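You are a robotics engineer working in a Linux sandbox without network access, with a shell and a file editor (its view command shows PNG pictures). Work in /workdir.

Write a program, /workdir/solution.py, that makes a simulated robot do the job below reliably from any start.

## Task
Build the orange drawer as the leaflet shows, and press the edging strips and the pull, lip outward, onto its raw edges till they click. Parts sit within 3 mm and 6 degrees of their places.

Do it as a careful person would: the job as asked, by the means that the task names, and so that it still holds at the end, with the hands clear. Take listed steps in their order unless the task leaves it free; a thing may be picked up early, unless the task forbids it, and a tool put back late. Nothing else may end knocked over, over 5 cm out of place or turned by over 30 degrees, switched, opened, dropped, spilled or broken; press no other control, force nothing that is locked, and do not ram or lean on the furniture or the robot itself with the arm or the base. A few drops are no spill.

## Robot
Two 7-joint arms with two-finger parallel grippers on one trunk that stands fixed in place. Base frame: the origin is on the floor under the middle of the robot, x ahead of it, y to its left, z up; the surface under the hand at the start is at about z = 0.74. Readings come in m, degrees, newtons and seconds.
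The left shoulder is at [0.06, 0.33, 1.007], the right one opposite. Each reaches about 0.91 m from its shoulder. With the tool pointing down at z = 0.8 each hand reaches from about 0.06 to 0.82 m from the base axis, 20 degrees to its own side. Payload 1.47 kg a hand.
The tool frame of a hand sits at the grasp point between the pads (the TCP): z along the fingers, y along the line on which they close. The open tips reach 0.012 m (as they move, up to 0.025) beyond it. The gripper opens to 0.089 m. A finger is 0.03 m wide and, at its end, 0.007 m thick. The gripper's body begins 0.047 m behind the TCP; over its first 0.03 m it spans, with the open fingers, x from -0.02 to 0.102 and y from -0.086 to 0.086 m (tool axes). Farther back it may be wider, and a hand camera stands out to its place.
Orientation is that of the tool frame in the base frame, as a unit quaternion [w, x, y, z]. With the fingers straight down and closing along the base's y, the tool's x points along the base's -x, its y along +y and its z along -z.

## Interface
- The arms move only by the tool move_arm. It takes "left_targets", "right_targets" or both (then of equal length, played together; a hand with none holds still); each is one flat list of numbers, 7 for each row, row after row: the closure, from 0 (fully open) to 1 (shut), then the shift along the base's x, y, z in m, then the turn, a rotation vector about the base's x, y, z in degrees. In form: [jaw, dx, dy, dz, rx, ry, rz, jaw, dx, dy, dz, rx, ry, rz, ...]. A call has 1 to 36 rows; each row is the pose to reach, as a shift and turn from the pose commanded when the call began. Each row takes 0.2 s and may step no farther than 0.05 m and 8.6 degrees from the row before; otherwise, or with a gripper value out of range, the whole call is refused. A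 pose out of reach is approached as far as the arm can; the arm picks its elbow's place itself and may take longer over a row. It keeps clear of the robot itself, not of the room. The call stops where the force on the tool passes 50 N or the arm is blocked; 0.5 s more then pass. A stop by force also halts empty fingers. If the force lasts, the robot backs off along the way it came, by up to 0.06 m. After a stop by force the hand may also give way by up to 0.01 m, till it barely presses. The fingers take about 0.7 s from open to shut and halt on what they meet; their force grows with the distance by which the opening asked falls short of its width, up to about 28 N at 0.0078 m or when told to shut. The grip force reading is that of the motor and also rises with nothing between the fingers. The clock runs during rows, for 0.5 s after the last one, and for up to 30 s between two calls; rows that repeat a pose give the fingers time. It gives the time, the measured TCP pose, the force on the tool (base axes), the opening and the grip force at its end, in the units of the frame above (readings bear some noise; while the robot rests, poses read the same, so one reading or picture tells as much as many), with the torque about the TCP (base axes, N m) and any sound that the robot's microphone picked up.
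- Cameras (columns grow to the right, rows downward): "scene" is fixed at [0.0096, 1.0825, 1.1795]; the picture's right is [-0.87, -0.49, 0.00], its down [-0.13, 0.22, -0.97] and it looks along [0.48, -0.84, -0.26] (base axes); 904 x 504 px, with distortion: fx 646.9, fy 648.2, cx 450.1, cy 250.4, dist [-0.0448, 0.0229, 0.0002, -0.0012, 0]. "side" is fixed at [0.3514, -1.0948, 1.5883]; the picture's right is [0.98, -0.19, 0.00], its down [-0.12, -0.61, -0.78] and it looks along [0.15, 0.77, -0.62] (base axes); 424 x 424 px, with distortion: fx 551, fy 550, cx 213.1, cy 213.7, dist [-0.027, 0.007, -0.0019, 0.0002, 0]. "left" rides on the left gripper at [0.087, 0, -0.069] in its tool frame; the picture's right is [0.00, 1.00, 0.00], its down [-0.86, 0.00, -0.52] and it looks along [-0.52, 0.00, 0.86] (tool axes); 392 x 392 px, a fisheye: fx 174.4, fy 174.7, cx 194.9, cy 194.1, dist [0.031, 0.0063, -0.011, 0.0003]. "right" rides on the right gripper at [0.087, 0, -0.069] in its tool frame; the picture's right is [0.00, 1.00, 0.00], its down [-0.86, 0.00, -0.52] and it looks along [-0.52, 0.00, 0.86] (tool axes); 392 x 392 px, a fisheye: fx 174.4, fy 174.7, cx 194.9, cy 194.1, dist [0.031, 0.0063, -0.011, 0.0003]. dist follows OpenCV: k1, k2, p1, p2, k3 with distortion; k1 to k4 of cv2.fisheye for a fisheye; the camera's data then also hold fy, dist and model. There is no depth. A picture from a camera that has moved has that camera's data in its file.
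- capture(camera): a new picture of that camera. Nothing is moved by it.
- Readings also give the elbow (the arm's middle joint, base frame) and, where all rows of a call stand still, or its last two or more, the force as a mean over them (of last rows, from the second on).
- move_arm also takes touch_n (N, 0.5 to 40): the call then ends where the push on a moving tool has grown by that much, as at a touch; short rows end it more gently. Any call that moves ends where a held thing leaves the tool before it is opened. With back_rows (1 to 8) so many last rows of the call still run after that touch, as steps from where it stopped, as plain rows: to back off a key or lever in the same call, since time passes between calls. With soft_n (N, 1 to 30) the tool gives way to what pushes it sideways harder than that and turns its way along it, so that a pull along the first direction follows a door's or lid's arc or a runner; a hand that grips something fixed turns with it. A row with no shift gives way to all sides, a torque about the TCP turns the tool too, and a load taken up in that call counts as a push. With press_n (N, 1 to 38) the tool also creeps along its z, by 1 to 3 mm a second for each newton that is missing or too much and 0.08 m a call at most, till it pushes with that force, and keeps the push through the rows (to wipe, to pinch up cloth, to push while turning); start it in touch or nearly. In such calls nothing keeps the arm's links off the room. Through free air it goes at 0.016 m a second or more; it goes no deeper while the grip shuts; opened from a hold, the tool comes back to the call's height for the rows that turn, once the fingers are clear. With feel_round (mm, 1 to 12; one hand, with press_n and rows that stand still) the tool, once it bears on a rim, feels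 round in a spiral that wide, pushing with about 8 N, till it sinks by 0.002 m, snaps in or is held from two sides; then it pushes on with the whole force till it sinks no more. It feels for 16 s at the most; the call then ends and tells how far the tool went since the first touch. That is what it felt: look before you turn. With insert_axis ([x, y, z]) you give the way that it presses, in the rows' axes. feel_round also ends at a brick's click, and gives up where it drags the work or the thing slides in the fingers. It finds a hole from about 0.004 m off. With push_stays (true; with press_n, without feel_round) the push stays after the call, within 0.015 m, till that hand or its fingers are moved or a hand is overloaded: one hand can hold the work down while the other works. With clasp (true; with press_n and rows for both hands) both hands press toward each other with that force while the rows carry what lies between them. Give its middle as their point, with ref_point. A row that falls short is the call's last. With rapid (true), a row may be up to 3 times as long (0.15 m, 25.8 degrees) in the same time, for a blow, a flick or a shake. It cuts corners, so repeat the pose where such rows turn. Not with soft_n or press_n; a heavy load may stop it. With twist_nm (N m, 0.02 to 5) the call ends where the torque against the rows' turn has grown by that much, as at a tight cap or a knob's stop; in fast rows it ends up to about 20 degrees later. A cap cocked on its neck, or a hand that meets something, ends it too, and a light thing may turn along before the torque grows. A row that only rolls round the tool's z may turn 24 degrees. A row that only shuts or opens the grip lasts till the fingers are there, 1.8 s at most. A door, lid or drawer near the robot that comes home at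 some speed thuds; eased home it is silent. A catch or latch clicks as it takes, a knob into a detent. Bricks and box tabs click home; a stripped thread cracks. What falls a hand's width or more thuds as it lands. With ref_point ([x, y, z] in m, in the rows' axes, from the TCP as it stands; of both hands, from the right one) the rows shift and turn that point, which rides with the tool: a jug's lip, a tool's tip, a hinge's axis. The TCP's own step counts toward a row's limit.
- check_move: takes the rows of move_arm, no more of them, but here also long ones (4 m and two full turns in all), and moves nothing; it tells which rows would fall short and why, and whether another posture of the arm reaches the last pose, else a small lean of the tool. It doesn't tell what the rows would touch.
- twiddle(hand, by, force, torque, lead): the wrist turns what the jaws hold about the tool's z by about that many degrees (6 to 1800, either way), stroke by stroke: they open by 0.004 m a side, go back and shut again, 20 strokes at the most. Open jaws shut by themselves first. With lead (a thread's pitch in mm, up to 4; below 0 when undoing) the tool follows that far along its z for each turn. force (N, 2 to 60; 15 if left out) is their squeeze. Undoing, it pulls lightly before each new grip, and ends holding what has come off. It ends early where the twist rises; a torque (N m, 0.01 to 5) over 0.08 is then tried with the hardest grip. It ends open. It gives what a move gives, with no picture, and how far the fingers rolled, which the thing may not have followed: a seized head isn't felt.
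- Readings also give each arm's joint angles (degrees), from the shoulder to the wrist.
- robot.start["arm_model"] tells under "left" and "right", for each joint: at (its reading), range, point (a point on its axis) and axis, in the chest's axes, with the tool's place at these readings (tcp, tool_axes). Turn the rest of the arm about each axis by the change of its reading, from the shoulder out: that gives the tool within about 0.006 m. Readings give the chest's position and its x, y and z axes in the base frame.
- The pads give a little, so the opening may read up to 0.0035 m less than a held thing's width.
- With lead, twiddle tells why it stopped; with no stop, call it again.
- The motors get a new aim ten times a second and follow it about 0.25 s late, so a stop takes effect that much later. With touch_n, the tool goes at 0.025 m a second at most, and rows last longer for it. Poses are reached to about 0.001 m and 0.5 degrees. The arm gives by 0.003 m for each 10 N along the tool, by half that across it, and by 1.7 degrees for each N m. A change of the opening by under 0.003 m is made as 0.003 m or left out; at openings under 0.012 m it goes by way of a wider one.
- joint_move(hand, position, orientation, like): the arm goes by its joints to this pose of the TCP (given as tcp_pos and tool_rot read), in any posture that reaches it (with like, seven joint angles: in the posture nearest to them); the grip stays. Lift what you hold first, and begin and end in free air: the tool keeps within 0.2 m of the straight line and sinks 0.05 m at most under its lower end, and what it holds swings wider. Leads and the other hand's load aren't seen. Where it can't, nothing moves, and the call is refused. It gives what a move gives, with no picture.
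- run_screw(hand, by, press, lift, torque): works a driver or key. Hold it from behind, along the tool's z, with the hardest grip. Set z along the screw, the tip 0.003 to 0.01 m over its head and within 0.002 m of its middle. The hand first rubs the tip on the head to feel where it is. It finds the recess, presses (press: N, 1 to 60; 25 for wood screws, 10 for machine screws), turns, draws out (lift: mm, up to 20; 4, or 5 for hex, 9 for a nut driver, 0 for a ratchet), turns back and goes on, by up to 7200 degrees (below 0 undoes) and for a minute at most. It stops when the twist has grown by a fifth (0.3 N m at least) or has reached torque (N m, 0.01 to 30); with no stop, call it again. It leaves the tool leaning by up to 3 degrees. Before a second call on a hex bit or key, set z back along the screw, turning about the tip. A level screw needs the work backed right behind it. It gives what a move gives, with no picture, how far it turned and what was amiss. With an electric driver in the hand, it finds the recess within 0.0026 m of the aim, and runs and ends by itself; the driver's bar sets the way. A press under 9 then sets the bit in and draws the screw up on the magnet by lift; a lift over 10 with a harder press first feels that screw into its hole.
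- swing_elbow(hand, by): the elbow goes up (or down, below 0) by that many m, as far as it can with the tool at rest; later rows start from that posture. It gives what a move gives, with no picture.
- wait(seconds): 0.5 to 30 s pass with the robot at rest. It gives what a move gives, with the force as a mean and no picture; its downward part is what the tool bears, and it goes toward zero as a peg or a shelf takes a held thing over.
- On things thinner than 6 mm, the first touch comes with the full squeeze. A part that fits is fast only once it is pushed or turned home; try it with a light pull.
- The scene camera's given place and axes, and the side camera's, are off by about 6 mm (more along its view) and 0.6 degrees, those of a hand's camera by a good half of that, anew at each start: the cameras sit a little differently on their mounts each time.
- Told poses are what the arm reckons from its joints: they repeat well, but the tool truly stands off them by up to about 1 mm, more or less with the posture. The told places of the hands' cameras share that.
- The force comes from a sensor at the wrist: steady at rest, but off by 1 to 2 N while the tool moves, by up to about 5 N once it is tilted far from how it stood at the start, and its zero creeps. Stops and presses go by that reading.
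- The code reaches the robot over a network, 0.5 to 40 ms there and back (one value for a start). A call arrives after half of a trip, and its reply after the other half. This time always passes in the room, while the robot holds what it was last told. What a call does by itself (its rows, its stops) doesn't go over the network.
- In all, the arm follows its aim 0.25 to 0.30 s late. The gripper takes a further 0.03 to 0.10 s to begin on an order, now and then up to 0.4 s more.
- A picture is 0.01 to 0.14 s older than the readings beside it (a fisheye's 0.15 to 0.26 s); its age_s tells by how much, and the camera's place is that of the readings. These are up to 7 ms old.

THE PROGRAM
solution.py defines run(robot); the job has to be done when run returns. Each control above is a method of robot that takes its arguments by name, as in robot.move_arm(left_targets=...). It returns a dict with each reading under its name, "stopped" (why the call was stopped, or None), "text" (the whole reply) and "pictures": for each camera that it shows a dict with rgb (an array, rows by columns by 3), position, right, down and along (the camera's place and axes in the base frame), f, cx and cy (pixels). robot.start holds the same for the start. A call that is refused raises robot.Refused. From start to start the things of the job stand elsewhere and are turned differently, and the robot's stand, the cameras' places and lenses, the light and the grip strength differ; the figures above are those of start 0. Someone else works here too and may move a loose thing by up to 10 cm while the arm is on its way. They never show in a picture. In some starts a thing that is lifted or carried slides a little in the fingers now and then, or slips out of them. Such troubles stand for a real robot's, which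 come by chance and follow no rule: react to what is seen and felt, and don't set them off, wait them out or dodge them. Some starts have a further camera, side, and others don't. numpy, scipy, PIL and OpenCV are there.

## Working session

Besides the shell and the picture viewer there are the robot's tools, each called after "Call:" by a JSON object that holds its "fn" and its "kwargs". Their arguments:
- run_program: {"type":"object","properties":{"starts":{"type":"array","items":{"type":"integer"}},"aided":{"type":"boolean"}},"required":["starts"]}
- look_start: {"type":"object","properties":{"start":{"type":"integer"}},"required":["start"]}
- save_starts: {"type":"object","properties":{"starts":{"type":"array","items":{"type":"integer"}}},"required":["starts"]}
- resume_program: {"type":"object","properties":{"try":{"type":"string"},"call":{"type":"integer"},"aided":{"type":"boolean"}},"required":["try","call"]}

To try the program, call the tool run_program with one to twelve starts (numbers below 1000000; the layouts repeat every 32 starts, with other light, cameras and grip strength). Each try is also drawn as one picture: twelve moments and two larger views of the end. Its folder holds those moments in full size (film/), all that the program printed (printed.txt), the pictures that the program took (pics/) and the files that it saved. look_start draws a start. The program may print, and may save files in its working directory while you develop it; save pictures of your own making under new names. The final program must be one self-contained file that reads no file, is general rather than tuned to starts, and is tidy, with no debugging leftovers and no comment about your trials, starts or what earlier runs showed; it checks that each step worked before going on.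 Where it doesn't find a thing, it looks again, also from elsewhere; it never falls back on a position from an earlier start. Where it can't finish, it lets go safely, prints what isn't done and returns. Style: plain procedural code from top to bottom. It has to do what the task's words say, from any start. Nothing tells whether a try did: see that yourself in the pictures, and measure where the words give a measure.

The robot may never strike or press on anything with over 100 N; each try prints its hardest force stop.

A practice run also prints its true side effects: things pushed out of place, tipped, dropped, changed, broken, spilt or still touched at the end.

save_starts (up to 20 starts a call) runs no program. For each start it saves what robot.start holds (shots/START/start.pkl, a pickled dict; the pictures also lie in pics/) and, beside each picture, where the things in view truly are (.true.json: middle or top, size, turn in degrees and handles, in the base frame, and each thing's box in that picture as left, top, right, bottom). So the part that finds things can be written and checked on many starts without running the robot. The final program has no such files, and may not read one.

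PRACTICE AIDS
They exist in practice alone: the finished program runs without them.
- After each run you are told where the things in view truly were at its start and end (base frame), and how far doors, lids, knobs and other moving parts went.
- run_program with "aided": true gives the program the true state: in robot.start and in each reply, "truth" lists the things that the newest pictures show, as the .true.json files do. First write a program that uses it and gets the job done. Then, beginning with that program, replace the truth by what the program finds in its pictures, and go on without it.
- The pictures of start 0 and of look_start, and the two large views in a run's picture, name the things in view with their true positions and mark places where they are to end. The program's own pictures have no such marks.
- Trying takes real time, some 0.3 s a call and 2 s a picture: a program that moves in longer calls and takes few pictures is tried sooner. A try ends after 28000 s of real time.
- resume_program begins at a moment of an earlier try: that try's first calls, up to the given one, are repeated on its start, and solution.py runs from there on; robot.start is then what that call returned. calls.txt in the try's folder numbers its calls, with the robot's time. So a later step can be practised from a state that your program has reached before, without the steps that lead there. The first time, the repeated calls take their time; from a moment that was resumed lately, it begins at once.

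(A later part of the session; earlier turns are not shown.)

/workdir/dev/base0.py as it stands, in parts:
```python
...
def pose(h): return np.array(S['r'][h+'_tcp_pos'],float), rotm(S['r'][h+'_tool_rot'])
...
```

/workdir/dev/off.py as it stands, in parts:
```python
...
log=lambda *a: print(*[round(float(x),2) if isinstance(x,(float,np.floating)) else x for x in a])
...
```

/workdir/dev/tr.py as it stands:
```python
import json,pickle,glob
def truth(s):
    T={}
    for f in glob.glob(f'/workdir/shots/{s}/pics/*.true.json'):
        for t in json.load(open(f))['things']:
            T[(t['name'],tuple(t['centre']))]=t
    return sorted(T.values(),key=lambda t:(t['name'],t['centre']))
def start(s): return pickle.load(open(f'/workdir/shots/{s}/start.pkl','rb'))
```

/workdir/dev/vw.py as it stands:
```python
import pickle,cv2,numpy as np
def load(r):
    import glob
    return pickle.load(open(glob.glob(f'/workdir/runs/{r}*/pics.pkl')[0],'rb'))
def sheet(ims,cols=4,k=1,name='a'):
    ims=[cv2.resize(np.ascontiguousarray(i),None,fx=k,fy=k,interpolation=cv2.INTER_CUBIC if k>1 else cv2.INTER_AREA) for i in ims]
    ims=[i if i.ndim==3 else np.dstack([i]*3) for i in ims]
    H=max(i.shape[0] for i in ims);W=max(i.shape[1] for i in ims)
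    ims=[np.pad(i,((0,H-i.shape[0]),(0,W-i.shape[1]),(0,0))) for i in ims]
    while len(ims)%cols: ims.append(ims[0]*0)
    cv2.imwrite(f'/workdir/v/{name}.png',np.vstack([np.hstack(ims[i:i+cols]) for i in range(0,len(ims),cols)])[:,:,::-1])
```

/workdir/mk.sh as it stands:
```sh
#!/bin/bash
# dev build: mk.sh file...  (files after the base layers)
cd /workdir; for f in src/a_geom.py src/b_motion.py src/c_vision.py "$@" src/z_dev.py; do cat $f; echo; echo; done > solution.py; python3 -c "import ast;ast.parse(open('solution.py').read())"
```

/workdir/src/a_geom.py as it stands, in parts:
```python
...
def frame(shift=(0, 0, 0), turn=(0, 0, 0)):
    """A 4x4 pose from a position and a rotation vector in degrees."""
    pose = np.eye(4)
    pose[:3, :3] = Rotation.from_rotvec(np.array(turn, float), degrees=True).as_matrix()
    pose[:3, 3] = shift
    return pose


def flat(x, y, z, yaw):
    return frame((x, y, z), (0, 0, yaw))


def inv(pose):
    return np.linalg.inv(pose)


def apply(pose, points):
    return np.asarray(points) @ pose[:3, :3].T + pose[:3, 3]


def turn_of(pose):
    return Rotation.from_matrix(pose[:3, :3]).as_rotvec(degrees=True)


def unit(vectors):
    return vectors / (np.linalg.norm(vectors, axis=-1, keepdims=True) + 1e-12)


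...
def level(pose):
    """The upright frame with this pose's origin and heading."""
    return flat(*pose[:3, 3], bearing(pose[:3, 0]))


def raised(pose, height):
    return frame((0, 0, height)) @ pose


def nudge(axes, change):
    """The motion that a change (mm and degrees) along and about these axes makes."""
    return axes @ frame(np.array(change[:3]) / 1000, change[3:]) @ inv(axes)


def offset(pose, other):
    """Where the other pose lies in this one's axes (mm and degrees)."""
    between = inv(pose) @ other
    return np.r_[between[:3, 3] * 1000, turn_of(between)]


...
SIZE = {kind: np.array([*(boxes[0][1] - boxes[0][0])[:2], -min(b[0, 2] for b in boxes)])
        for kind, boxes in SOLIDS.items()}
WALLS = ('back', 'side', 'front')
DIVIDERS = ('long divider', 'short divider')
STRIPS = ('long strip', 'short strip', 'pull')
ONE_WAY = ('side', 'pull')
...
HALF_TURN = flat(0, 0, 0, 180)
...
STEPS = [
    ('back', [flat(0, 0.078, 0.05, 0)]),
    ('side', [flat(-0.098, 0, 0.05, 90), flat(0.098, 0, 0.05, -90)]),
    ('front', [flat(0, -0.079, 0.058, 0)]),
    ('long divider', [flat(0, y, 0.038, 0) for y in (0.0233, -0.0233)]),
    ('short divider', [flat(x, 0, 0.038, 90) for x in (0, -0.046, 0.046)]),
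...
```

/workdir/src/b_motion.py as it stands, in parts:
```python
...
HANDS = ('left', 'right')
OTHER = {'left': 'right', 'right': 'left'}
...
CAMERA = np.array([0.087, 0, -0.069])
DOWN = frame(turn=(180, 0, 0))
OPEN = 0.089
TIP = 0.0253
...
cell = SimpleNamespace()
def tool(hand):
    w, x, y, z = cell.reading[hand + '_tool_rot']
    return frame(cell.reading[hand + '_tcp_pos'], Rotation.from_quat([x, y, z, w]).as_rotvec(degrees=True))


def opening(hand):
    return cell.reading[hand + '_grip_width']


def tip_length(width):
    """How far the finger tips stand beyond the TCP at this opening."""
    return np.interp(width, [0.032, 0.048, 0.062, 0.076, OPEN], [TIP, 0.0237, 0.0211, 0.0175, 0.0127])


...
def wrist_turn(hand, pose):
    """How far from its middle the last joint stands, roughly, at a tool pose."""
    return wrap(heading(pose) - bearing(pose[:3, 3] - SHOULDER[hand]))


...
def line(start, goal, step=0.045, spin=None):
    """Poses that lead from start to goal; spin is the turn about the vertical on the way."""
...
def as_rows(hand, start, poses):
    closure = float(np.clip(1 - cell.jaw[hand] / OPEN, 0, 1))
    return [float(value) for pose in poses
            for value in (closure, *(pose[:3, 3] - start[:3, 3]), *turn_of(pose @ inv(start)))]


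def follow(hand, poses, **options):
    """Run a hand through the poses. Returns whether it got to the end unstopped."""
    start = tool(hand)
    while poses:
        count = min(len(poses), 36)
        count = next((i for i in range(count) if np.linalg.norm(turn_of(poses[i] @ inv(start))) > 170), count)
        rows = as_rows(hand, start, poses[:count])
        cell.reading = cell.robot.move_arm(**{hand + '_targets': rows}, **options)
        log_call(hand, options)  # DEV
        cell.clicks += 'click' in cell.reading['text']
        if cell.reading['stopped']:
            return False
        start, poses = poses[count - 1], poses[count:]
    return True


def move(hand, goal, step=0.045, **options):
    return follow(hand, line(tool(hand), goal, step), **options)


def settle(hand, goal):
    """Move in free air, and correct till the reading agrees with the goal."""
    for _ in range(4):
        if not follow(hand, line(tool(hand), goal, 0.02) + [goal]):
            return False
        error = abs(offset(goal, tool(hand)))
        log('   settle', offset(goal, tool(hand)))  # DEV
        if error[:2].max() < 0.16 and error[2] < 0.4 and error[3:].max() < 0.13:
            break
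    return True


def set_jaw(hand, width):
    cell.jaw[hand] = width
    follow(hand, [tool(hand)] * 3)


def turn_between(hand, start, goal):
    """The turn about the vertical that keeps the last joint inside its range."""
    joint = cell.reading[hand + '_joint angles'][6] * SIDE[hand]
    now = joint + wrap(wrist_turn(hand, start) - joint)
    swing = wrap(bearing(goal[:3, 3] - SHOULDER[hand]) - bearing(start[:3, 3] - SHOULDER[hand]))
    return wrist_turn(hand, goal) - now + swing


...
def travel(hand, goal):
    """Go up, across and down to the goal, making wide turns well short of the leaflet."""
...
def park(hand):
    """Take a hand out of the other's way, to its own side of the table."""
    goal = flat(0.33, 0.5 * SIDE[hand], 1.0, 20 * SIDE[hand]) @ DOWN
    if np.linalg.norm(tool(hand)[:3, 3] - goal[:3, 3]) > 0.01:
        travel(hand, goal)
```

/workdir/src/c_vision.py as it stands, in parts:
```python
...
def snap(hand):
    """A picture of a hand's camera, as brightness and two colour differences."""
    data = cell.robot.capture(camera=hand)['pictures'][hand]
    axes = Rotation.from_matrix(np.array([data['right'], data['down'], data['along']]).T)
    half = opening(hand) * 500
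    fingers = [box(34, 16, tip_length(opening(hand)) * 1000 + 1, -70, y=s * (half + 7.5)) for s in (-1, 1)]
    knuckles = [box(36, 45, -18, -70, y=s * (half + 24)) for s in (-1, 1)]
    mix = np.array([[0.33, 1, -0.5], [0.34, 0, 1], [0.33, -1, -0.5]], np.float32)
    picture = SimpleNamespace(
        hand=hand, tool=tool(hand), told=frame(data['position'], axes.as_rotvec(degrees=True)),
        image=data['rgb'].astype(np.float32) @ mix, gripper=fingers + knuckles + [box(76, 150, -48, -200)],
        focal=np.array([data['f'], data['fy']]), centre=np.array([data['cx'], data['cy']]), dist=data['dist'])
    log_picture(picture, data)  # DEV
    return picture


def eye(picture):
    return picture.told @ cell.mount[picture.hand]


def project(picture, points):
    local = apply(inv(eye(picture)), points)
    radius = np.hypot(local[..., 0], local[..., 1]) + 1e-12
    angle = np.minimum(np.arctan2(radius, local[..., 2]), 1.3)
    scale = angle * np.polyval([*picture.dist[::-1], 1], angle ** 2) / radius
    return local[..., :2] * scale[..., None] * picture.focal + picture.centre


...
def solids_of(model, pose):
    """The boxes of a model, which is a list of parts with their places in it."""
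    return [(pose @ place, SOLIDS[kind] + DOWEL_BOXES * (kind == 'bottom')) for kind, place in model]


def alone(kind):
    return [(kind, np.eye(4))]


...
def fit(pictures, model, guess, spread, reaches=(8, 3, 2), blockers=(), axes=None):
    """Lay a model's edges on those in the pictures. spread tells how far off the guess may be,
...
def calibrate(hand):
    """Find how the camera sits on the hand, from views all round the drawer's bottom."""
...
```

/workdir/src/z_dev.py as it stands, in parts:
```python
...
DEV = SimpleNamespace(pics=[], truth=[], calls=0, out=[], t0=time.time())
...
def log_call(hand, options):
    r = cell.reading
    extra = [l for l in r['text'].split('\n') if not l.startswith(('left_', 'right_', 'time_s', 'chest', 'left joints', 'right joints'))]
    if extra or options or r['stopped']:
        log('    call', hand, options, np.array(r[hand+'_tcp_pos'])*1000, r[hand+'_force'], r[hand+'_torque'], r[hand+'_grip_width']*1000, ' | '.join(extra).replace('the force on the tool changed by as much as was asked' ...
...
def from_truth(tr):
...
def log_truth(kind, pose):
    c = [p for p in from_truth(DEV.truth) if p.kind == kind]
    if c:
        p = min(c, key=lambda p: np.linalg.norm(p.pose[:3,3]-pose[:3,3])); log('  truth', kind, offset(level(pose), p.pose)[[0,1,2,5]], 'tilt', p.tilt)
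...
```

```bash
cd /workdir; python3 - <<'E'
s=open('src/b_motion.py').read()
old=s[s.index('def follow('):s.index('def turn_between')]
new='''def follow(hand, poses, **options):
    """Run a hand through the poses, and keep track of its aim. Returns whether nothing stopped it."""
    while poses:
        start = cell.aim[hand]
        count = min(len(poses), 36)
        count = next((i for i in range(count) if np.linalg.norm(turn_of(poses[i] @ inv(start))) > 170), count)
        cell.reading = cell.robot.move_arm(**{hand + '_targets': as_rows(hand, start, poses[:count])}, **options)
        log_call(hand, options)  # DEV
        cell.clicks += 'click' in cell.reading['text']
        aim, poses = poses[count - 1], poses[count:]
        if cell.reading['stopped'] or 'press_n' in options:
            way = unit(np.array(options.get('insert_axis', aim[:3, 3] - start[:3, 3])))
            aim = frame(way * (way @ (tool(hand) - aim)[:3, 3])) @ aim
        error = offset(aim, tool(hand))
        if np.linalg.norm(force(hand)) < 7 and (abs(error[:3]).max() > 2.5 or abs(error[3:]).max() > 1.5):
            aim = tool(hand)
        elif 'feel_round' in options:
            aim = frame((tool(hand) - aim)[:3, 3]) @ aim
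        elif not options and count > 4:
            aim = nudge(aim, error / 4) @ aim
        cell.aim[hand] = aim
        if cell.reading['stopped']:
            return False
    return True


def move(hand, goal, step=0.045, **options):
    return follow(hand, line(cell.aim[hand], goal, step) + [goal] * (not options), **options)


def set_jaw(hand, width):
    cell.jaw[hand] = width
    follow(hand, [cell.aim[hand]] * 3)


'''
s=s.replace(old,new).replace('''def tip_length(''','''def force(hand):
    return np.array(cell.reading[hand + '_force'])


def tip_length(''').replace('''    start = tool(hand)
    first, last''','''    start = cell.aim[hand]
    first, last''')
open('src/b_motion.py','w').write(s)
s=open('src/c_vision.py').read()
s=s.replace('''    axes = Rotation.from_matrix(np.array([data['right'], data['down'], data['along']]).T)
''','').replace('''tool=tool(hand), told=frame(data['position'], axes.as_rotvec(degrees=True)),
        image=data['rgb'].astype(np.float32) @ mix, gripper''','''tool=tool(hand), image=data['rgb'].astype(np.float32) @ mix,
        gripper''').replace('return picture.told @ cell.mount[picture.hand]','return picture.tool @ LENS @ cell.mount[picture.hand]')
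open('src/c_vision.py','w').write(s)
s=open('src/b_motion.py').read()
s=s.replace("DOWN = frame","LENS = frame(CAMERA, (0, -31.1, 0)) @ flat(0, 0, 0, 90)\nDOWN = frame")
open('src/b_motion.py','w').write(s)
E
cd dev; python3 - <<'E'
from off import *
from tr import *
for s in (0,1,2,3,18):
    S=start(s); cell.reading=S
    for h in HANDS:
        d=S['pictures'][h];T=np.eye(4);T[:3,:3]=np.array([d['right'],d['down'],d['along']]).T;T[:3,3]=d['position']
        print(s,h,offset(tool(h)@LENS,T),d['f'],d['rgb'].shape)
E
cat > t3.py <<'E'
def colours(picture, points):
    pixels = project(picture, points).astype(np.float32)
    return cv2.remap(picture.image, pixels.reshape(1, -1, 2), None, cv2.INTER_LINEAR).reshape(*pixels.shape[:-1], 3)

def notches(picture, pose):
    pts = np.array([[[(x + dx + e, y, 0) for e in (-1, 0, 1) for y in (-6.7, -5.3)] for dx in (-7, 0, 7)] for x in (-23.3, 23.3)]) / 1000
    c = colours(picture, apply(pose, pts)).mean(2)
    return np.linalg.norm(c[:, 1] - (c[:, 0] + c[:, 2]) / 2, axis=1).mean()

def grip_of(kind, flip):
    depth = .025 if kind in WALLS else .016 if kind in DIVIDERS else .0065
    return frame((0, -.0066*(kind=='pull'), TIP-depth)) @ flat(0,0,0,180*flip) @ frame((max(0, SIZE[kind][0]/2 - .106),0,0)) @ DOWN

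def pick(hand, part, place):
    kind = part.kind
    park(OTHER[hand])
    cell.jaw[hand] = SIZE[kind][1] + .016 + .014*(kind=='pull')
    others = [b for q in cell.loose if q is not part for b in solids_of(alone(q.kind), q.pose)]
    for i in range(4):
        opts = [(f, place @ flat(0,0,0,t)) for f in (0,1) for t in ((0,) if kind in ONE_WAY else (0,180))]
        f, pl = min(opts, key=lambda o: sum(wrist_turn(hand, T @ grip_of(kind, o[0]))**2 for T in (part.pose, cell.drawer @ o[1])))
        g = grip_of(kind, f)
        travel(hand, raised(part.pose @ g, .04))
        p = snap(hand)
        s = fit([p], alone(kind), part.pose, (2,2,.7,.3,.2,1), (12,3,2), others)
        log('pick', kind, s.score, s.ends, s.change)
        c = [q for q in from_truth(DEV.truth) if q.kind == kind]
        q = min(c, key=lambda q: np.linalg.norm(q.pose[:3,3]-part.pose[:3,3]))
        if np.linalg.norm(q.pose[:3,3]-part.pose[:3,3]) > .016: log('MOVED', offset(part.pose, q.pose), q.tilt); part.pose = q.pose; continue
        if kind == 'side':
            a, b = notches(p, s.pose), notches(p, s.pose @ HALF_TURN); log(' notches', a, b)
            if b > a: part.pose = s.pose @ HALF_TURN; continue
        break
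    goal = level(s.pose) @ g
    move(hand, raised(goal, .028)); move(hand, goal, .005, touch_n=6)
    set_jaw(hand, 0)
    part.grip = inv(tool(hand)) @ s.pose
    log(' gripped', opening(hand)*1000, force(hand), cell.reading[hand+'_gripper_force'], offset(inv(g), part.grip))
    cell.held[hand] = part; cell.loose = [q for q in cell.loose if q is not part]
    move(hand, raised(goal, .025), .01)
    return pl

def measure(hand):
    part = cell.held[hand]
    p = snap(hand)
    s = fit([p], alone(part.kind), p.tool @ part.grip, (2,.7,1,.1,1,.4), (12,3,2), axes=p.tool)
    part.grip = inv(p.tool) @ s.pose
    d = fit([p], cell.built, cell.drawer, (1.5,1.5,.7,.05,.05,.5), (8,3,2), solids_of(alone(part.kind), s.pose))
    cell.drawer = level(d.pose)
    log(' part', s.score, s.ends, s.change, 'drawer', d.score, d.change)
    t = [q for q in from_truth(DEV.truth) if q.kind == 'bottom']
    if t and np.linalg.norm(t[0].pose[:2,3]-cell.drawer[:2,3]) > .006: log('DRAWER MOVED', offset(cell.drawer, t[0].pose)); cell.drawer = t[0].pose; return None
    return s.score

def insert(hand, place, how):
    part = cell.held[hand]; kind = part.kind
    entry = {'long divider': .05, 'short divider': .038}.get(kind, .011 if kind in WALLS else .007)
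    away = (0,-.002,0) if kind in ('side', 'front') else (0,0,0)
    top = .062 if kind not in STRIPS else .022
    seat = lambda: cell.drawer @ place @ inv(part.grip)
    gap = lambda: (tool(hand)[2,3]-seat()[2,3])*1000
    for i in range(3):
        travel(hand, raised(seat(), top))
        if opening(hand) < .003: log('DROPPED'); snap(hand); cell.held[hand] = None; move(hand, raised(tool(hand), .05)); snap(hand); log_truth(kind, tool(hand)); return False
        if measure(hand) is not None and abs(offset(raised(seat(), top), tool(hand))[:3]).max() < 8: break
    if kind in WALLS:
        T = cell.drawer @ frame(away) @ place @ inv(part.grip)
        move(hand, raised(T, top)); move(hand, raised(T, entry+.005), .005, touch_n=5)
        measure(hand); top = entry+.003
    move(hand, raised(seat(), top-.002))
    goal = entry - (.005 if kind != 'short divider' else .024)
    for n in range(6):
        ok = move(hand, raised(cell.aim[hand], goal - gap()/1000), .002, touch_n=3)
        log(' entry', ok, gap(), entry*1000, offset(cell.drawer @ place, tool(hand) @ part.grip @ frame((0,0,-SIZE[kind][2]))), cell.reading[hand+'_torque'])
        if ok or gap() < goal*1000+3: break
        if how:
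            follow(hand, [cell.aim[hand]]*3, press_n=8, feel_round=2, insert_axis=[0,0,-1])
        else:
            a = 1 + n*.3; A = cell.aim[hand]; ax = level(A @ part.grip)
            follow(hand, [nudge(ax, np.array([x,y,0,0,0,r*.4])*a) @ A for x,y,r in ((0,0,0),(0,0,0),(0,1,0),(0,0,1),(.7,-1,0),(.7,0,-1),(0,1,0),(-.7,0,1),(-.7,-1,0),(0,0,-1),(0,0,0))], press_n=4, insert_axis=[0,0,-1])
        log(' felt', how, gap(), offset(cell.drawer @ place, tool(hand) @ part.grip), force(hand), cell.reading[hand+'_torque'])
        measure(hand)
        if gap() < goal*1000+2: break
    if gap() > 8: move(hand, raised(cell.aim[hand], -gap()/1000+.003), .004, touch_n=12)
    log(' slid', gap())
    move(hand, raised(cell.aim[hand], -gap()/1000-.012), .002, touch_n=28 if kind not in DIVIDERS else 12)
    log(' pushed', gap(), cell.clicks)
    move(hand, raised(cell.aim[hand], tool(hand)[2,3]-cell.aim[hand][2,3]))
    measure(hand); log(' after', gap())
    cell.held[hand] = None
    set_jaw(hand, opening(hand)+.012)
    move(hand, raised(cell.aim[hand], .04), .015)
    p = snap(hand); log_truth(kind, cell.drawer @ place)
    if kind in STRIPS:
        cell.jaw[hand] = 0
        for x in (0, -.35, .35):
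            T = cell.aim[hand].copy(); T[:3,3] = apply(cell.drawer @ place, (x*SIZE[kind][0], 0, TIP))
            move(hand, raised(T, .012)); move(hand, raised(T, -.012), .002, touch_n=28)
            log(' pressed', x, (tool(hand)[2,3]-T[2,3])*1000, cell.clicks); move(hand, raised(T, .012))
        move(hand, raised(seat(), .04)); p = snap(hand); log_truth(kind, cell.drawer @ place)
    d = fit([p], cell.built, cell.drawer, (1,1,.5,.05,.05,.4), (6,3,2), solids_of([(kind, place)], cell.drawer))
    s = fit([p], alone(kind), d.pose @ place, (1,1,2,.3,1,.5), (6,3,2), solids_of(cell.built, d.pose))
    log(' placed', d.score, d.change, s.score, s.change)
    cell.drawer = level(d.pose)
    cell.built.append((kind, place))
    return s.score > .45 or kind in STRIPS

def run(robot):
    vars(cell).update(robot=robot, reading=robot.start, clicks=0, jaw={h: OPEN for h in HANDS}, held={h: None for h in HANDS}, mount={h: np.eye(4) for h in HANDS}, built=alone('bottom'))
    cell.aim = {h: tool(h) for h in HANDS}
    T = from_truth(DEV.truth)
    cell.drawer = [p for p in T if p.kind == 'bottom'][0].pose; cell.loose = [p for p in T if p.kind != 'bottom']
    cell.turning_x = max(.4, cell.drawer[0,3]-.03)
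    calibrate('right'); calibrate('left')
    how = int(abs(robot.start['left_tcp_pos'][0])*1e4) % 2
    for kind, places in STEPS:
        for place in places:
            part = [p for p in cell.loose if p.kind == kind][0]
            hand = 'left' if kind in WALLS or kind == 'pull' else 'right'
            how = 1 - how
            if not insert(hand, pick(hand, part, place), how): return
    park('left')
E
cd ..; ./mk.sh dev/t3.py
```

```text
0 left [-1.07  0.79 -0.34 -0.02  0.05 -0.08] 174.4 (392, 392, 3)
0 right [ 0.4   1.17 -0.31  0.01  0.02 -0.06] 174.4 (392, 392, 3)
1 left [-0.8   0.01 -0.9   0.02  0.09 -0.03] 174.4 (392, 392, 3)
1 right [-0.3   1.32 -0.25 -0.02  0.02  0.06] 174.4 (392, 392, 3)
2 left [ 0.    1.78  0.14 -0.06 -0.07 -0.08] 174.4 (392, 392, 3)
2 right [ 0.43  0.6  -0.81 -0.02 -0.04 -0.14] 174.4 (392, 392, 3)
3 left [ 0.1   1.54 -0.24 -0.01 -0.   -0.03] 174.4 (392, 392, 3)
3 right [ 0.5   0.4  -1.05  0.    0.01  0.05] 174.4 (392, 392, 3)
18 left [-0.85 -0.13 -0.87  0.02  0.05  0.03] 174.4 (392, 392, 3)
18 right [ 0.08  1.48 -0.24  0.06 -0.05 -0.05] 174.4 (392, 392, 3)
```

Call:
{"fn": "run_program", "kwargs": {"starts": [18,16,14,15,1,2,27], "aided": true}}

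```text
start 18: the program ran to its end; ended at 536 s after 326 calls; force stops 0; side effects: none; picture: runs/008_start18/film.png
truly, at the start (base frame, m): drawer bottom middle [0.384, 0.097, 0.753], turned -52.0 degrees; orange drawer front middle [0.48, 0.415, 0.775], turned -90.0 degrees; long drawer back middle [0.425, 0.415, 0.771], turned -90.0 degrees; slotted drawer side middle [0.571, 0.202, 0.765], turned 93.0 degrees; slotted drawer side middle [0.552, 0.454, 0.765], turned 71.0 degrees; long divider middle [0.499, -0.165, 0.765], turned -90.0 degrees; long divider middle [0.538, -0.165, 0.765], turned -90.0 degrees; short divider middle [0.382, -0.165, 0.765], turned -90.0 degrees; short divider middle [0.421, -0.151, 0.765], turned -90.0 degrees; short divider middle [0.46, -0.165, 0.765], turned -90.0 degrees; short edging strip middle [0.207, -0.127, 0.747], turned -83.0 degrees; short edging strip middle [0.304, -0.165, 0.761], turned -90.0 degrees; long edging strip middle [0.343, -0.165, 0.761], turned -90.0 degrees; edge pull strip middle [0.259, 0.415, 0.761], turned -90.0 degrees; leaflet middle [0.754, 0.112, 0.873], turned -96.0 degrees
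truly, at the end (base frame, m): drawer bottom middle [0.385, 0.098, 0.753], turned -53.0 degrees; orange drawer front middle [0.322, 0.051, 0.785], turned 127.0 degrees; long drawer back middle [0.448, 0.145, 0.781], turned 127.0 degrees; slotted drawer side middle [0.326, 0.177, 0.781], turned -143.0 degrees; slotted drawer side middle [0.444, 0.02, 0.781], turned 37.0 degrees; long divider middle [0.404, 0.113, 0.775], turned -53.0 degrees; long divider middle [0.366, 0.085, 0.775], turned -53.0 degrees; short divider middle [0.385, 0.099, 0.775], turned -143.0 degrees; short divider middle [0.357, 0.135, 0.775], turned -143.0 degrees; short divider middle [0.413, 0.062, 0.775], turned -143.0 degrees; short edging strip middle [0.326, 0.177, 0.808], turned -143.0 degrees; short edging strip middle [0.444, 0.02, 0.808], turned -143.0 degrees; long edging strip middle [0.448, 0.145, 0.808], turned -53.0 degrees; edge pull strip middle [0.317, 0.047, 0.816], turned -53.0 degrees

start 16: the program ran to its end; ended at 247 s after 160 calls; force stops 0; side effects: none; picture: runs/008_start16/film.png
truly, at the start (base frame, m): drawer bottom middle [0.505, 0.058, 0.753], turned -9.0 degrees; orange drawer front middle [0.58, 0.365, 0.775], turned -90.0 degrees; long drawer back middle [0.635, 0.288, 0.765], turned 85.0 degrees; slotted drawer side middle [0.47, 0.365, 0.771], turned -90.0 degrees; slotted drawer side middle [0.415, 0.365, 0.771], turned -90.0 degrees; long divider middle [0.599, -0.215, 0.765], turned -90.0 degrees; long divider middle [0.638, -0.215, 0.765], turned -90.0 degrees; short divider middle [0.482, -0.215, 0.765], turned -90.0 degrees; short divider middle [0.521, -0.215, 0.765], turned -90.0 degrees; short divider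 middle [0.56, -0.215, 0.765], turned -90.0 degrees; short edging strip middle [0.317, 0.001, 0.747], turned 98.0 degrees; short edging strip middle [0.404, -0.215, 0.761], turned -90.0 degrees; long edging strip middle [0.413, -0.312, 0.747], turned -1.0 degrees; edge pull strip middle [0.359, 0.365, 0.761], turned -90.0 degrees; leaflet middle [0.784, 0.164, 0.873], turned -95.0 degrees
truly, at the end (base frame, m): drawer bottom middle [0.506, 0.055, 0.753], turned -9.0 degrees; orange drawer front middle [0.494, -0.023, 0.785], turned 171.0 degrees; long drawer back middle [0.518, 0.132, 0.781], turned -9.0 degrees; slotted drawer side middle [0.409, 0.071, 0.781], turned -99.0 degrees; slotted drawer side middle [0.603, 0.04, 0.781], turned 81.0 degrees; long divider middle [0.509, 0.078, 0.775], turned 171.0 degrees; long divider middle [0.638, -0.215, 0.765], turned -90.0 degrees; short divider middle [0.482, -0.215, 0.765], turned -90.0 degrees; short divider middle [0.521, -0.215, 0.765], turned -90.0 degrees; short divider middle [0.56, -0.215, 0.765], turned -90.0 degrees; short edging strip middle [0.317, 0.001, 0.747], turned 98.0 degrees; short edging strip middle [0.404, -0.215, 0.761], turned -90.0 degrees; long edging strip middle [0.413, -0.312, 0.747], turned -1.0 degrees; edge pull strip middle [0.359, 0.365, 0.761], turned -90.0 degrees; leaflet middle [0.784, 0.164, 0.873], turned -95.0 degrees

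start 14: the program ran to its end; ended at 476 s after 309 calls; force stops 0; side effects: none; picture: runs/008_start14/film.png
truly, at the start (base frame, m): drawer bottom middle [0.474, -0.039, 0.753], turned -5.0 degrees; orange drawer front middle [0.58, 0.265, 0.775], turned -90.0 degrees; long drawer back middle [0.663, 0.292, 0.765], turned -65.0 degrees; slotted drawer side middle [0.312, 0.038, 0.765], turned 82.0 degrees; slotted drawer side middle [0.48, 0.373, 0.765], turned 6.0 degrees; long divider middle [0.599, -0.315, 0.765], turned -90.0 degrees; long divider middle [0.638, -0.315, 0.765], turned -90.0 degrees; short divider middle [0.482, -0.315, 0.765], turned -90.0 degrees; short divider middle [0.521, -0.315, 0.765], turned -90.0 degrees; short divider middle [0.56, -0.315, 0.765], turned -90.0 degrees; short edging strip middle [0.365, -0.315, 0.761], turned -90.0 degrees; short edging strip middle [0.404, -0.315, 0.761], turned -90.0 degrees; long edging strip middle [0.453, -0.189, 0.747], turned -163.0 degrees; edge pull strip middle [0.359, 0.265, 0.761], turned -90.0 degrees; leaflet middle [0.822, -0.05, 0.873], turned -79.0 degrees
truly, at the end (base frame, m): drawer bottom middle [0.475, -0.039, 0.753], turned -4.0 degrees; orange drawer front middle [0.469, -0.118, 0.785], turned -4.0 degrees; long drawer back middle [0.482, 0.039, 0.781], turned -4.0 degrees; slotted drawer side middle [0.378, -0.031, 0.781], turned -94.0 degrees; slotted drawer side middle [0.573, -0.046, 0.781], turned 86.0 degrees; long divider middle [0.477, -0.016, 0.775], turned 176.0 degrees; long divider middle [0.474, -0.063, 0.775], turned 176.0 degrees; short divider middle [0.475, -0.039, 0.775], turned -94.0 degrees; short divider middle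 [0.429, -0.036, 0.775], turned -94.0 degrees; short divider middle [0.521, -0.043, 0.775], turned -94.0 degrees; short edging strip middle [0.378, -0.031, 0.808], turned -94.0 degrees; short edging strip middle [0.573, -0.046, 0.808], turned -94.0 degrees; long edging strip middle [0.482, 0.039, 0.808], turned 176.0 degrees; edge pull strip middle [0.469, -0.124, 0.817], turned -5.0 degrees

start 15: the program ran to its end; ended at 188 s after 125 calls; force stops 0; side effects: none; picture: runs/008_start15/film.png
truly, at the start (base frame, m): drawer bottom middle [0.588, 0.006, 0.753], turned 179.0 degrees; orange drawer front middle [0.58, 0.315, 0.775], turned -90.0 degrees; long drawer back middle [0.441, 0.151, 0.765], turned 12.0 degrees; slotted drawer side middle [0.69, 0.232, 0.765], turned -121.0 degrees; slotted drawer side middle [0.415, 0.311, 0.771], turned -90.0 degrees; long divider middle [0.599, -0.265, 0.765], turned -90.0 degrees; long divider middle [0.638, -0.265, 0.765], turned -90.0 degrees; short divider middle [0.482, -0.265, 0.765], turned -90.0 degrees; short divider middle [0.521, -0.265, 0.765], turned -90.0 degrees; short divider middle [0.56, -0.265, 0.765], turned -90.0 degrees; short edging strip middle [0.365, -0.265, 0.761], turned -90.0 degrees; short edging strip middle [0.404, -0.265, 0.761], turned -90.0 degrees; long edging strip middle [0.409, -0.157, 0.747], turned -173.0 degrees; edge pull strip middle [0.359, 0.315, 0.761], turned -90.0 degrees
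truly, at the end (base frame, m): drawer bottom middle [0.588, 0.005, 0.753], turned 179.0 degrees; orange drawer front middle [0.59, 0.084, 0.785], turned -1.0 degrees; long drawer back middle [0.586, -0.073, 0.781], turned -1.0 degrees; slotted drawer side middle [0.686, 0.003, 0.781], turned 89.0 degrees; slotted drawer side middle [0.49, 0.007, 0.781], turned -91.0 degrees; long divider middle [0.599, -0.266, 0.765], turned -90.0 degrees; long divider middle [0.638, -0.265, 0.765], turned -90.0 degrees; short divider middle [0.482, -0.265, 0.765], turned -90.0 degrees; short divider middle [0.521, -0.265, 0.765], turned -90.0 degrees; short divider middle [0.56, -0.265, 0.765], turned -90.0 degrees; short edging strip middle [0.365, -0.265, 0.761], turned -90.0 degrees; short edging strip middle [0.404, -0.265, 0.761], turned -90.0 degrees; long edging strip middle [0.409, -0.157, 0.747], turned -173.0 degrees; edge pull strip middle [0.359, 0.315, 0.761], turned -90.0 degrees; leaflet middle [0.854, 0.031, 0.873], turned -89.0 degrees

start 1: the program ran to its end; ended at 504 s after 316 calls; force stops 0; side effects: none; picture: runs/008_start1/film.png
truly, at the start (base frame, m): drawer bottom middle [0.526, 0.096, 0.753], turned 82.0 degrees; orange drawer front middle [0.676, 0.366, 0.769], turned -94.0 degrees; long drawer back middle [0.575, 0.365, 0.771], turned -90.0 degrees; slotted drawer side middle [0.52, 0.365, 0.771], turned -90.0 degrees; slotted drawer side middle [0.669, 0.113, 0.765], turned -85.0 degrees; long divider middle [0.649, -0.215, 0.765], turned -90.0 degrees; long divider middle [0.688, -0.215, 0.765], turned -90.0 degrees; short divider middle [0.532, -0.227, 0.765], turned -89.0 degrees; short divider middle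 [0.571, -0.215, 0.765], turned -90.0 degrees; short divider middle [0.61, -0.215, 0.765], turned -90.0 degrees; short edging strip middle [0.415, -0.215, 0.761], turned -90.0 degrees; short edging strip middle [0.355, -0.273, 0.747], turned -87.0 degrees; long edging strip middle [0.493, -0.215, 0.761], turned -90.0 degrees; edge pull strip middle [0.409, 0.365, 0.761], turned -90.0 degrees
truly, at the end (base frame, m): drawer bottom middle [0.528, 0.096, 0.753], turned 81.0 degrees; orange drawer front middle [0.606, 0.083, 0.785], turned 81.0 degrees; long drawer back middle [0.451, 0.108, 0.781], turned 81.0 degrees; slotted drawer side middle [0.513, -0.001, 0.781], turned -9.0 degrees; slotted drawer side middle [0.543, 0.192, 0.781], turned 171.0 degrees; long divider middle [0.505, 0.099, 0.775], turned -99.0 degrees; long divider middle [0.552, 0.092, 0.775], turned -99.0 degrees; short divider middle [0.528, 0.095, 0.775], turned 171.0 degrees; short divider middle [0.521, 0.05, 0.775], turned 171.0 degrees; short divider middle [0.535, 0.141, 0.775], turned 171.0 degrees; short edging strip middle [0.513, -0.001, 0.808], turned 171.0 degrees; short edging strip middle [0.543, 0.192, 0.808], turned 171.0 degrees; long edging strip middle [0.451, 0.108, 0.808], turned -99.0 degrees; edge pull strip middle [0.612, 0.08, 0.817], turned 81.0 degrees

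start 2: the program ran to its end; ended at 486 s after 310 calls; force stops 0; side effects: none; picture: runs/008_start2/film.png
truly, at the start (base frame, m): drawer bottom middle [0.498, 0.056, 0.753], turned -180.0 degrees; orange drawer front middle [0.63, 0.415, 0.775], turned -90.0 degrees; long drawer back middle [0.728, 0.129, 0.765], turned 81.0 degrees; slotted drawer side middle [0.52, 0.415, 0.771], turned -90.0 degrees; slotted drawer side middle [0.543, 0.223, 0.765], turned 147.0 degrees; long divider middle [0.649, -0.165, 0.765], turned -90.0 degrees; long divider middle [0.688, -0.165, 0.765], turned -90.0 degrees; short divider middle [0.532, -0.165, 0.765], turned -90.0 degrees; short divider middle [0.571, -0.165, 0.765], turned -90.0 degrees; short divider middle [0.61, -0.165, 0.765], turned -90.0 degrees; short edging strip middle [0.415, -0.165, 0.761], turned -90.0 degrees; short edging strip middle [0.454, -0.165, 0.761], turned -90.0 degrees; long edging strip middle [0.474, -0.071, 0.747], turned 180.0 degrees; edge pull strip middle [0.409, 0.415, 0.761], turned -90.0 degrees; leaflet middle [0.9, 0.099, 0.873], turned -86.0 degrees
truly, at the end (base frame, m): drawer bottom middle [0.5, 0.059, 0.753], turned -180.0 degrees; orange drawer front middle [0.5, 0.138, 0.785], turned -180.0 degrees; long drawer back middle [0.501, -0.019, 0.781], turned -180.0 degrees; slotted drawer side middle [0.599, 0.06, 0.781], turned 90.0 degrees; slotted drawer side middle [0.402, 0.059, 0.781], turned -90.0 degrees; long divider middle [0.501, 0.036, 0.775], turned -180.0 degrees; long divider middle [0.501, 0.083, 0.775], turned -180.0 degrees; short divider middle [0.501, 0.059, 0.775], turned -90.0 degrees; short divider middle [0.547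, 0.06, 0.775], turned -90.0 degrees; short divider middle [0.455, 0.059, 0.775], turned -90.0 degrees; short edging strip middle [0.599, 0.06, 0.808], turned -90.0 degrees; short edging strip middle [0.402, 0.059, 0.808], turned -90.0 degrees; long edging strip middle [0.501, -0.019, 0.808], turned -180.0 degrees; edge pull strip middle [0.5, 0.145, 0.816], turned -180.0 degrees

start 27: the program ran to its end; ended at 229 s after 161 calls; force stops 0; side effects: none; picture: runs/008_start27/film.png
truly, at the start (base frame, m): drawer bottom middle [0.557, 0.1, 0.753], turned -173.0 degrees; orange drawer front middle [0.664, 0.349, 0.769], turned -91.0 degrees; long drawer back middle [0.575, 0.365, 0.771], turned -90.0 degrees; slotted drawer side middle [0.703, 0.272, 0.765], turned 89.0 degrees; slotted drawer side middle [0.465, 0.365, 0.771], turned -90.0 degrees; long divider middle [0.649, -0.215, 0.765], turned -90.0 degrees; long divider middle [0.688, -0.215, 0.765], turned -90.0 degrees; short divider middle [0.532, -0.215, 0.765], turned -90.0 degrees; short divider middle [0.571, -0.215, 0.765], turned -90.0 degrees; short divider middle [0.61, -0.215, 0.765], turned -90.0 degrees; short edging strip middle [0.415, -0.215, 0.761], turned -90.0 degrees; short edging strip middle [0.531, -0.086, 0.747], turned 162.0 degrees; long edging strip middle [0.373, -0.102, 0.747], turned 88.0 degrees; edge pull strip middle [0.409, 0.365, 0.761], turned -90.0 degrees; leaflet middle [0.845, 0.116, 0.873], turned -87.0 degrees
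truly, at the end (base frame, m): drawer bottom middle [0.558, 0.101, 0.753], turned -173.0 degrees; orange drawer front middle [0.548, 0.179, 0.785], turned -173.0 degrees; long drawer back middle [0.568, 0.023, 0.781], turned -173.0 degrees; slotted drawer side middle [0.655, 0.114, 0.781], turned 97.0 degrees; slotted drawer side middle [0.461, 0.088, 0.781], turned -83.0 degrees; long divider middle [0.528, 0.104, 0.789], turned -174.0 degrees; long divider middle [0.54, 0.056, 0.789], turned -164.0 degrees; short divider middle [0.532, -0.215, 0.765], turned -90.0 degrees; short divider middle [0.571, -0.215, 0.765], turned -90.0 degrees; short divider middle [0.61, -0.215, 0.765], turned -90.0 degrees; short edging strip middle [0.415, -0.215, 0.761], turned -90.0 degrees; short edging strip middle [0.531, -0.086, 0.747], turned 162.0 degrees; long edging strip middle [0.373, -0.102, 0.747], turned 88.0 degrees; edge pull strip middle [0.409, 0.365, 0.761], turned -90.0 degrees; leaflet middle [0.845, 0.116, 0.873], turned -87.0 degrees
```

```bash
cd /workdir; for d in runs/008*; do echo $d; grep -h -e MOVED -e DROPPED -e real -e notches $d/log.txt | sed 's/  */ /g'; grep -c placed $d/log.txt; done
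```

```text
runs/008_start1
[51 p17] notches 6.25 106.62
[54 p18] notches 139.1 6.6
[73 p23] notches 8.93 125.59
[76 p24] notches 113.5 5.17
[316 p76] real time 580.3 cpu 3.73
13
runs/008_start14
[49 p17] notches 6.91 89.79
[52 p18] notches 81.98 4.91
[72 p23] notches 2.43 72.73
[74 p24] notches 81.46 3.39
[309 p74] real time 556.5 cpu 3.62
13
runs/008_start15
[50 p17] notches 7.32 129.16
[53 p18] notches 127.18 3.39
[73 p23] notches 4.58 95.0
[76 p24] notches 119.74 2.7
[122 p35] DROPPED
[125 p37] real time 191.56 cpu 1.85
4
runs/008_start16
[49 p17] notches 3.89 91.14
[52 p18] notches 93.14 4.43
[71 p23] notches 4.65 99.83
[74 p24] notches 101.97 4.38
[157 p45] DROPPED
[160 p47] real time 277.62 cpu 2.21
5
runs/008_start18
[49 p17] notches 4.9 91.52
[52 p18] notches 97.14 5.33
[73 p24] notches 4.13 85.61
[75 p25] notches 91.24 6.0
[326 p82] real time 701.97 cpu 4.1
13
runs/008_start2
[49 p17] notches 3.41 108.2
[52 p18] notches 85.57 7.74
[72 p23] notches 8.01 103.12
[74 p24] notches 99.44 3.33
[310 p75] real time 583.75 cpu 3.74
13
runs/008_start27
[49 p17] notches 5.79 108.49
[52 p18] notches 91.11 8.56
[72 p23] notches 5.87 95.11
[75 p24] notches 114.49 7.03
[161 p47] real time 269.88 cpu 2.4
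6
```

```bash
cd /workdir; cat > lg.sh <<'E'
#!/bin/bash
# lg.sh run_start  : compact log
cat /workdir/runs/$1/log.txt | sed -e 's/  */ /g' -e 's/\[ /[/g' -e "s/'insert_axis': \[0, 0, -1\]//" -e "s/'//g" -e 's/stopped in row [0-9]* ([a-z]* hand)//' -e 's/\. /. /g'
E
chmod +x lg.sh; ./lg.sh 008_start14 | grep -v -e cal\  -e 'touch_n: 6' -e truth| awk '/pick long divider/{f=1} f' | cut -c1-220 | sed -n '1,34p;75,200p'
```

```text
[114 p34] pick long divider 0.84 0.71 [-0.11 -1.12 0.12 -0. 0.02 0.03]
[117 p34] gripped 6.1 [-0.1 -0.2 0. ] 27.2 [-0.21 -0.39 0.12 0.16 0.02 -0.13]
[120 p35] part 0.75 0.42 [-0.72 0.72 -0.31 -0. -0.48 -0.18] drawer 0.87 [-1.26 -0.72 0.7 -0.01 0.04 0.61]
[122 p35] call right {touch_n: 3} [475. -16.7 849. ] [-0.1, 0.3, 0.1] [0.01, -0.01, 0.03] 6.1 
[122 p35] entry True 45.73 50.0 [0.04 -0.12 7.73 0.15 -0.11 -0.06] [0.01, -0.01, 0.03]
[123 p35] call right {touch_n: 12} [475. -16.6 806.3] [0.0, 0.0, -0.1] [0.01, -0.01, 0.02] 6.1 
[123 p35] slid 3.03
[124 p35] call right {touch_n: 12} [475.5 -16.5 803.4] [-0.1, -0.3, 0.2] [0.01, 0.03, 0.02] 6.1 : TOUCH
[124 p35] pushed 0.13 0
[126 p36] part 0.79 0.6 [0.18 0.06 -0.21 -0. 0.01 -0.02] drawer 0.83 [0.39 0.24 0.57 0.02 -0.02 0.09]
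[126 p36] after -0.13
[129 p37] placed 0.8 [0.15 -0.04 -0.39 -0.01 -0.03 -0.03] 0.84 [-0.19 0.21 -0.41 0. 0.13 -0.1 ]
[131 p38] pick long divider 0.83 0.72 [0.01 -1.4 -0.68 0. 0.05 -0. ]
[134 p38] gripped 6.1 [0.7 -0.2 0. ] 27.3 [-0.06 -0.1 -0.18 0. -0.11 -0. ]
[137 p39] part 0.78 0.62 [-0.14 0.47 -1.03 -0. -0.28 -0.08] drawer 0.83 [-0.11 -0.17 -0.75 0.03 0.01 -0.15]
[139 p39] call right {touch_n: 3} [471.5 -63.2 847.1] [-0.3, 0.0, 0.0] [-0.01, -0.03, 0.01] 6.1 
[139 p39] entry True 44.83 50.0 [-0.11 -0.03 6.83 0.1 0.07 -0.05] [-0.01, -0.03, 0.01]
[140 p39] call right {touch_n: 12} [471.6 -63.6 805. ] [-0.1, 0.0, -0.4] [0.04, -0.01, 0.03] 6.1 
[140 p39] slid 2.73
[141 p39] call right {touch_n: 12} [471.9 -63.1 802.8] [-0.4, -0.3, 0.9] [0.03, 0.01, 0.01] 6.1 : TOUCH
[141 p39] pushed 0.53 0
[143 p40] part 0.8 0.47 [-0.06 0.03 0.13 -0. -0.24 0.01] drawer 0.83 [0.06 0.17 0.81 0.05 0.02 0.17]
[143 p40] after -0.4
[146 p41] placed 0.79 [-0.05 0.17 0.03 0.07 0.03 -0.07] 0.84 [-0.29 0.43 0.11 0. 0.14 -0.05]
[148 p42] pick short divider 0.79 0.78 [-0.24 -0.52 -0.1 -0.09 -0.01 0.08]
[151 p42] gripped 6.1 [-0.1 0.1 -0.2] 27.6 [-0.05 0.09 0.2 -0.01 0.07 -0.08]
[154 p43] part 0.75 0.81 [-0.54 0.39 -0.99 0.03 0.3 -0.2 ] drawer 0.82 [0.22 -0.29 -0.13 -0.06 0.02 0.03]
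[156 p43] call right {touch_n: 3} [473.3 -39.9 816.6] [-0.4, 0.1, -0.5] [-0.01, -0.06, 0.02] 6.1 
[156 p43] entry True 13.96 38.0 [0.02 0.31 -24.04 -0.11 -0.03 0.12] [-0.01, -0.06, 0.02]
[157 p43] call right {touch_n: 12} [472.9 -40.2 805.8] [0.2, 0.3, -0.2] [0.06, -0.03, 0.01] 6.1 
[157 p43] slid 3.16
[158 p43] call right {touch_n: 12} [473.9 -39.5 803.2] [-0.2, -0.4, 0.9] [0.06, 0.02, 0.02] 6.1 : TOUCH
[158 p43] pushed 0.56 0
[160 p44] part 0.62 0.22 [-0.05 0.02 -0.16 0. 0.13 0.01] drawer 0.82 [0.42 0.32 0.37 -0.09 -0.11 0.07]
[221 p57] call right {touch_n: 28} [406.4 45.9 839.4] [-5.0, -3.2, 17.1] [-0.11, 0.04, -0.08] 0.0 
[221 p57] pressed 0.35 -1.35 0
[224 p58] placed 0.77 [0.54 -0.16 -0.02 0. -0.08 -0.03] 0.72 [-0.49 0.26 0.09 -0. -0.81 0.49]
[226 p59] pick short strip 0.61 0.71 [-0.05 0.41 -0.38 0.01 0.03 0.8 ]
[229 p59] gripped 16.0 [-2.4 -0.3 0.1] 28.2 [-0.22 0.34 -0.08 0.09 -0.05 0.4 ]
[232 p60] part 0.62 0.69 [-2.41 0.86 -0.65 -0. 0.49 -0.38] drawer 0.79 [-0.23 0.02 -1.25 -0.04 -0.01 -0.02]
[234 p60] call right {touch_n: 3} [375.7 -29.7 842.3] [-0.1, -0.4, 0.3] [0.05, -0.03, 0.0] 16.0 : TOUCH
[234 p60] entry False 9.9 7.0 [-0.39 0.21 -5.11 -0.13 0.03 0.16] [0.05, -0.03, 0.0]
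[235 p60] call right {press_n: 8, feel_round: 2, } [376.3 -31.6 835.2] [0.0, 0.0, 1.3] [-0.07, -0.01, 0.01] 16.0 the right tool went since the first touch: [0.0, -0.0028, -0.0062] | : it sank and bears again, or is held 
[235 p60] felt 1 2.8 [1.79 1.15 2.85 0.22 -1.09 1.38] [0. 0. 1.3] [-0.07, -0.01, 0.01]
[236 p61] part 0.55 0.75 [0.6 0.31 0.35 0. 0.36 0.15] drawer 0.76 [0.77 0.98 0.4 0.03 0.13 0.08]
[236 p61] slid 2.05
[237 p61] call right {touch_n: 28} [377.1 -31.1 831.7] [-5.8, -6.0, 22.7] [-0.36, 0.25, -0.11] 16.0 heard: snap
[237 p61] pushed -1.45 0
[239 p62] part 0.57 0.72 [0.92 -0.26 -1.43 -0. 0.39 0.04] drawer 0.77 [-0.03 -0.31 0.16 0. 0.1 -0.1 ]
[239 p62] after 0.1
[244 p63] call right {touch_n: 28} [379.4 -31.6 839.4] [-4.8, -7.6, 23.6] [0.06, 0.17, 0.01] 0.0 
[244 p63] pressed 0 -0.64 0
[247 p63] call right {touch_n: 28} [383.2 17.2 839.5] [-3.4, -7.3, 21.9] [-0.06, 0.13, 0.01] 0.0 
[247 p63] pressed -0.35 -0.54 0
[250 p63] call right {touch_n: 28} [375.5 -80.1 839.3] [-5.0, -8.1, 24.5] [0.19, 0.17, 0.1] 0.0 
[250 p63] pressed 0.35 -0.74 0
[253 p64] placed 0.8 [0.46 1.3 -0.16 -0.05 0.14 0.06] 0.7 [0.67 -1.44 0.05 0. 0.31 -0.32]
[255 p65] pick short strip 0.6 0.52 [-0.65 -0.88 -0.09 -0. 0.02 -0.67]
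[258 p65] gripped 16.0 [0.5 0. -0.1] 28.0 [-0.03 0.1 0.71 -0.08 0.26 -0.03]
[261 p66] part 0.6 0.61 [-1.36 -0.6 -0.55 0.01 0.51 0.53] drawer 0.73 [-0.62 -1.16 0.05 0.02 0.17 -0.16]
[263 p66] call right {touch_n: 3} [572.4 -45.8 834.1] [-0.2, -0.1, -0.2] [-0.01, 0.03, 0.0] 16.0 : TOUCH
[263 p66] entry False 1.95 7.0 [0.14 -0.6 -13.05 -0.06 -0.03 -0.4 ] [-0.01, 0.03, 0.0]
[263 p66] slid 1.95
[264 p66] call right {touch_n: 28} [573.6 -45.9 832. ] [-8.2, -4.4, 18.6] [-0.05, 0.4, -0.1] 16.0 heard: snap
[264 p66] pushed -0.15 0
[266 p67] part 0.61 0.8 [0.2 0.2 -0.22 0. -0.3 0.21] drawer 0.77 [0.39 -0.19 0.24 -0.02 0.12 0.33]
[266 p67] after 0.03
[271 p68] call right {touch_n: 28} [575.8 -47.2 839.6] [-4.1, -4.7, 16.4] [0.04, 0.12, 0.04] 0.0 
[271 p68] pressed 0 -0.57 0
[274 p68] call right {touch_n: 28} [578.7 1.3 839.3] [-3.1, -3.2, 15.0] [-0.07, 0.13, 0.01] 0.0 
[274 p68] pressed -0.35 -0.87 0
[277 p68] call right {touch_n: 28} [572.1 -95.1 839.2] [-2.9, -2.7, 15.9] [0.07, 0.13, 0.05] 0.0 
[277 p68] pressed 0.35 -0.97 0
[280 p69] placed 0.8 [-0.66 0.09 -0.08 -0.02 0.11 0.03] 0.65 [0.51 0.15 -0.27 -0.01 0.16 0.32]
[283 p70] pick pull 0.67 0.75 [-0.22 0.22 0.09 -0.07 0.06 -0.29]
[286 p70] gripped 31.4 [-0.5 -0.5 0.6] 27.5 [0.71 0.16 0.15 0.02 -0.18 0.12]
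[289 p71] part 0.67 0.75 [0.84 0.05 1.13 -0. -1.72 0.14] drawer 0.82 [0.68 0.16 -0.74 0.08 0.04 -0.78]
[291 p71] call left {touch_n: 3} [478.4 -125.5 844.7] [0.4, 0.1, 0.7] [-0.01, 0.2, 0.0] 31.4 : TOUCH
[291 p71] entry False 2.92 7.0 [0.33 -0.01 -12.02 -0.05 0.39 0.09] [-0.01, 0.2, 0.0]
[291 p71] slid 2.92
[292 p71] call left {touch_n: 28} [478.8 -125.9 841.5] [-3.5, 3.0, 15.7] [0.3, 0.35, 0.13] 30.7 
[292 p71] pushed -0.28 0
[294 p72] part 0.62 0.74 [-0.1 -0.02 -0.81 -0.01 -0.93 0.1 ] drawer 0.82 [0.32 0.21 0.46 0.13 -0.01 -0.1 ]
[294 p72] after 0.37
[299 p73] call left {touch_n: 28} [469.2 -119.5 847.7] [-3.9, 3.4, 17.3] [0.2, 0.41, 0.04] 0.0 
[299 p73] pressed 0 -0.11 0
[302 p73] call left {touch_n: 28} [387.3 -112.1 847. ] [-3.6, 2.8, 17.8] [0.19, 0.4, 0.02] 0.0 
[302 p73] pressed -0.35 -0.81 0
[305 p73] call left {touch_n: 28} [550.8 -127. 847. ] [-2.8, 1.5, 14.0] [0.14, 0.35, -0.02] 0.0 
[305 p73] pressed 0.35 -0.81 0
[308 p74] placed 0.81 [0.44 -0.81 0.2 0.05 0.07 0.17] 0.7 [-0.28 -0.18 -2.34 -0.02 0.2 0.11]
[309 p74] real time 556.5 cpu 3.62
```

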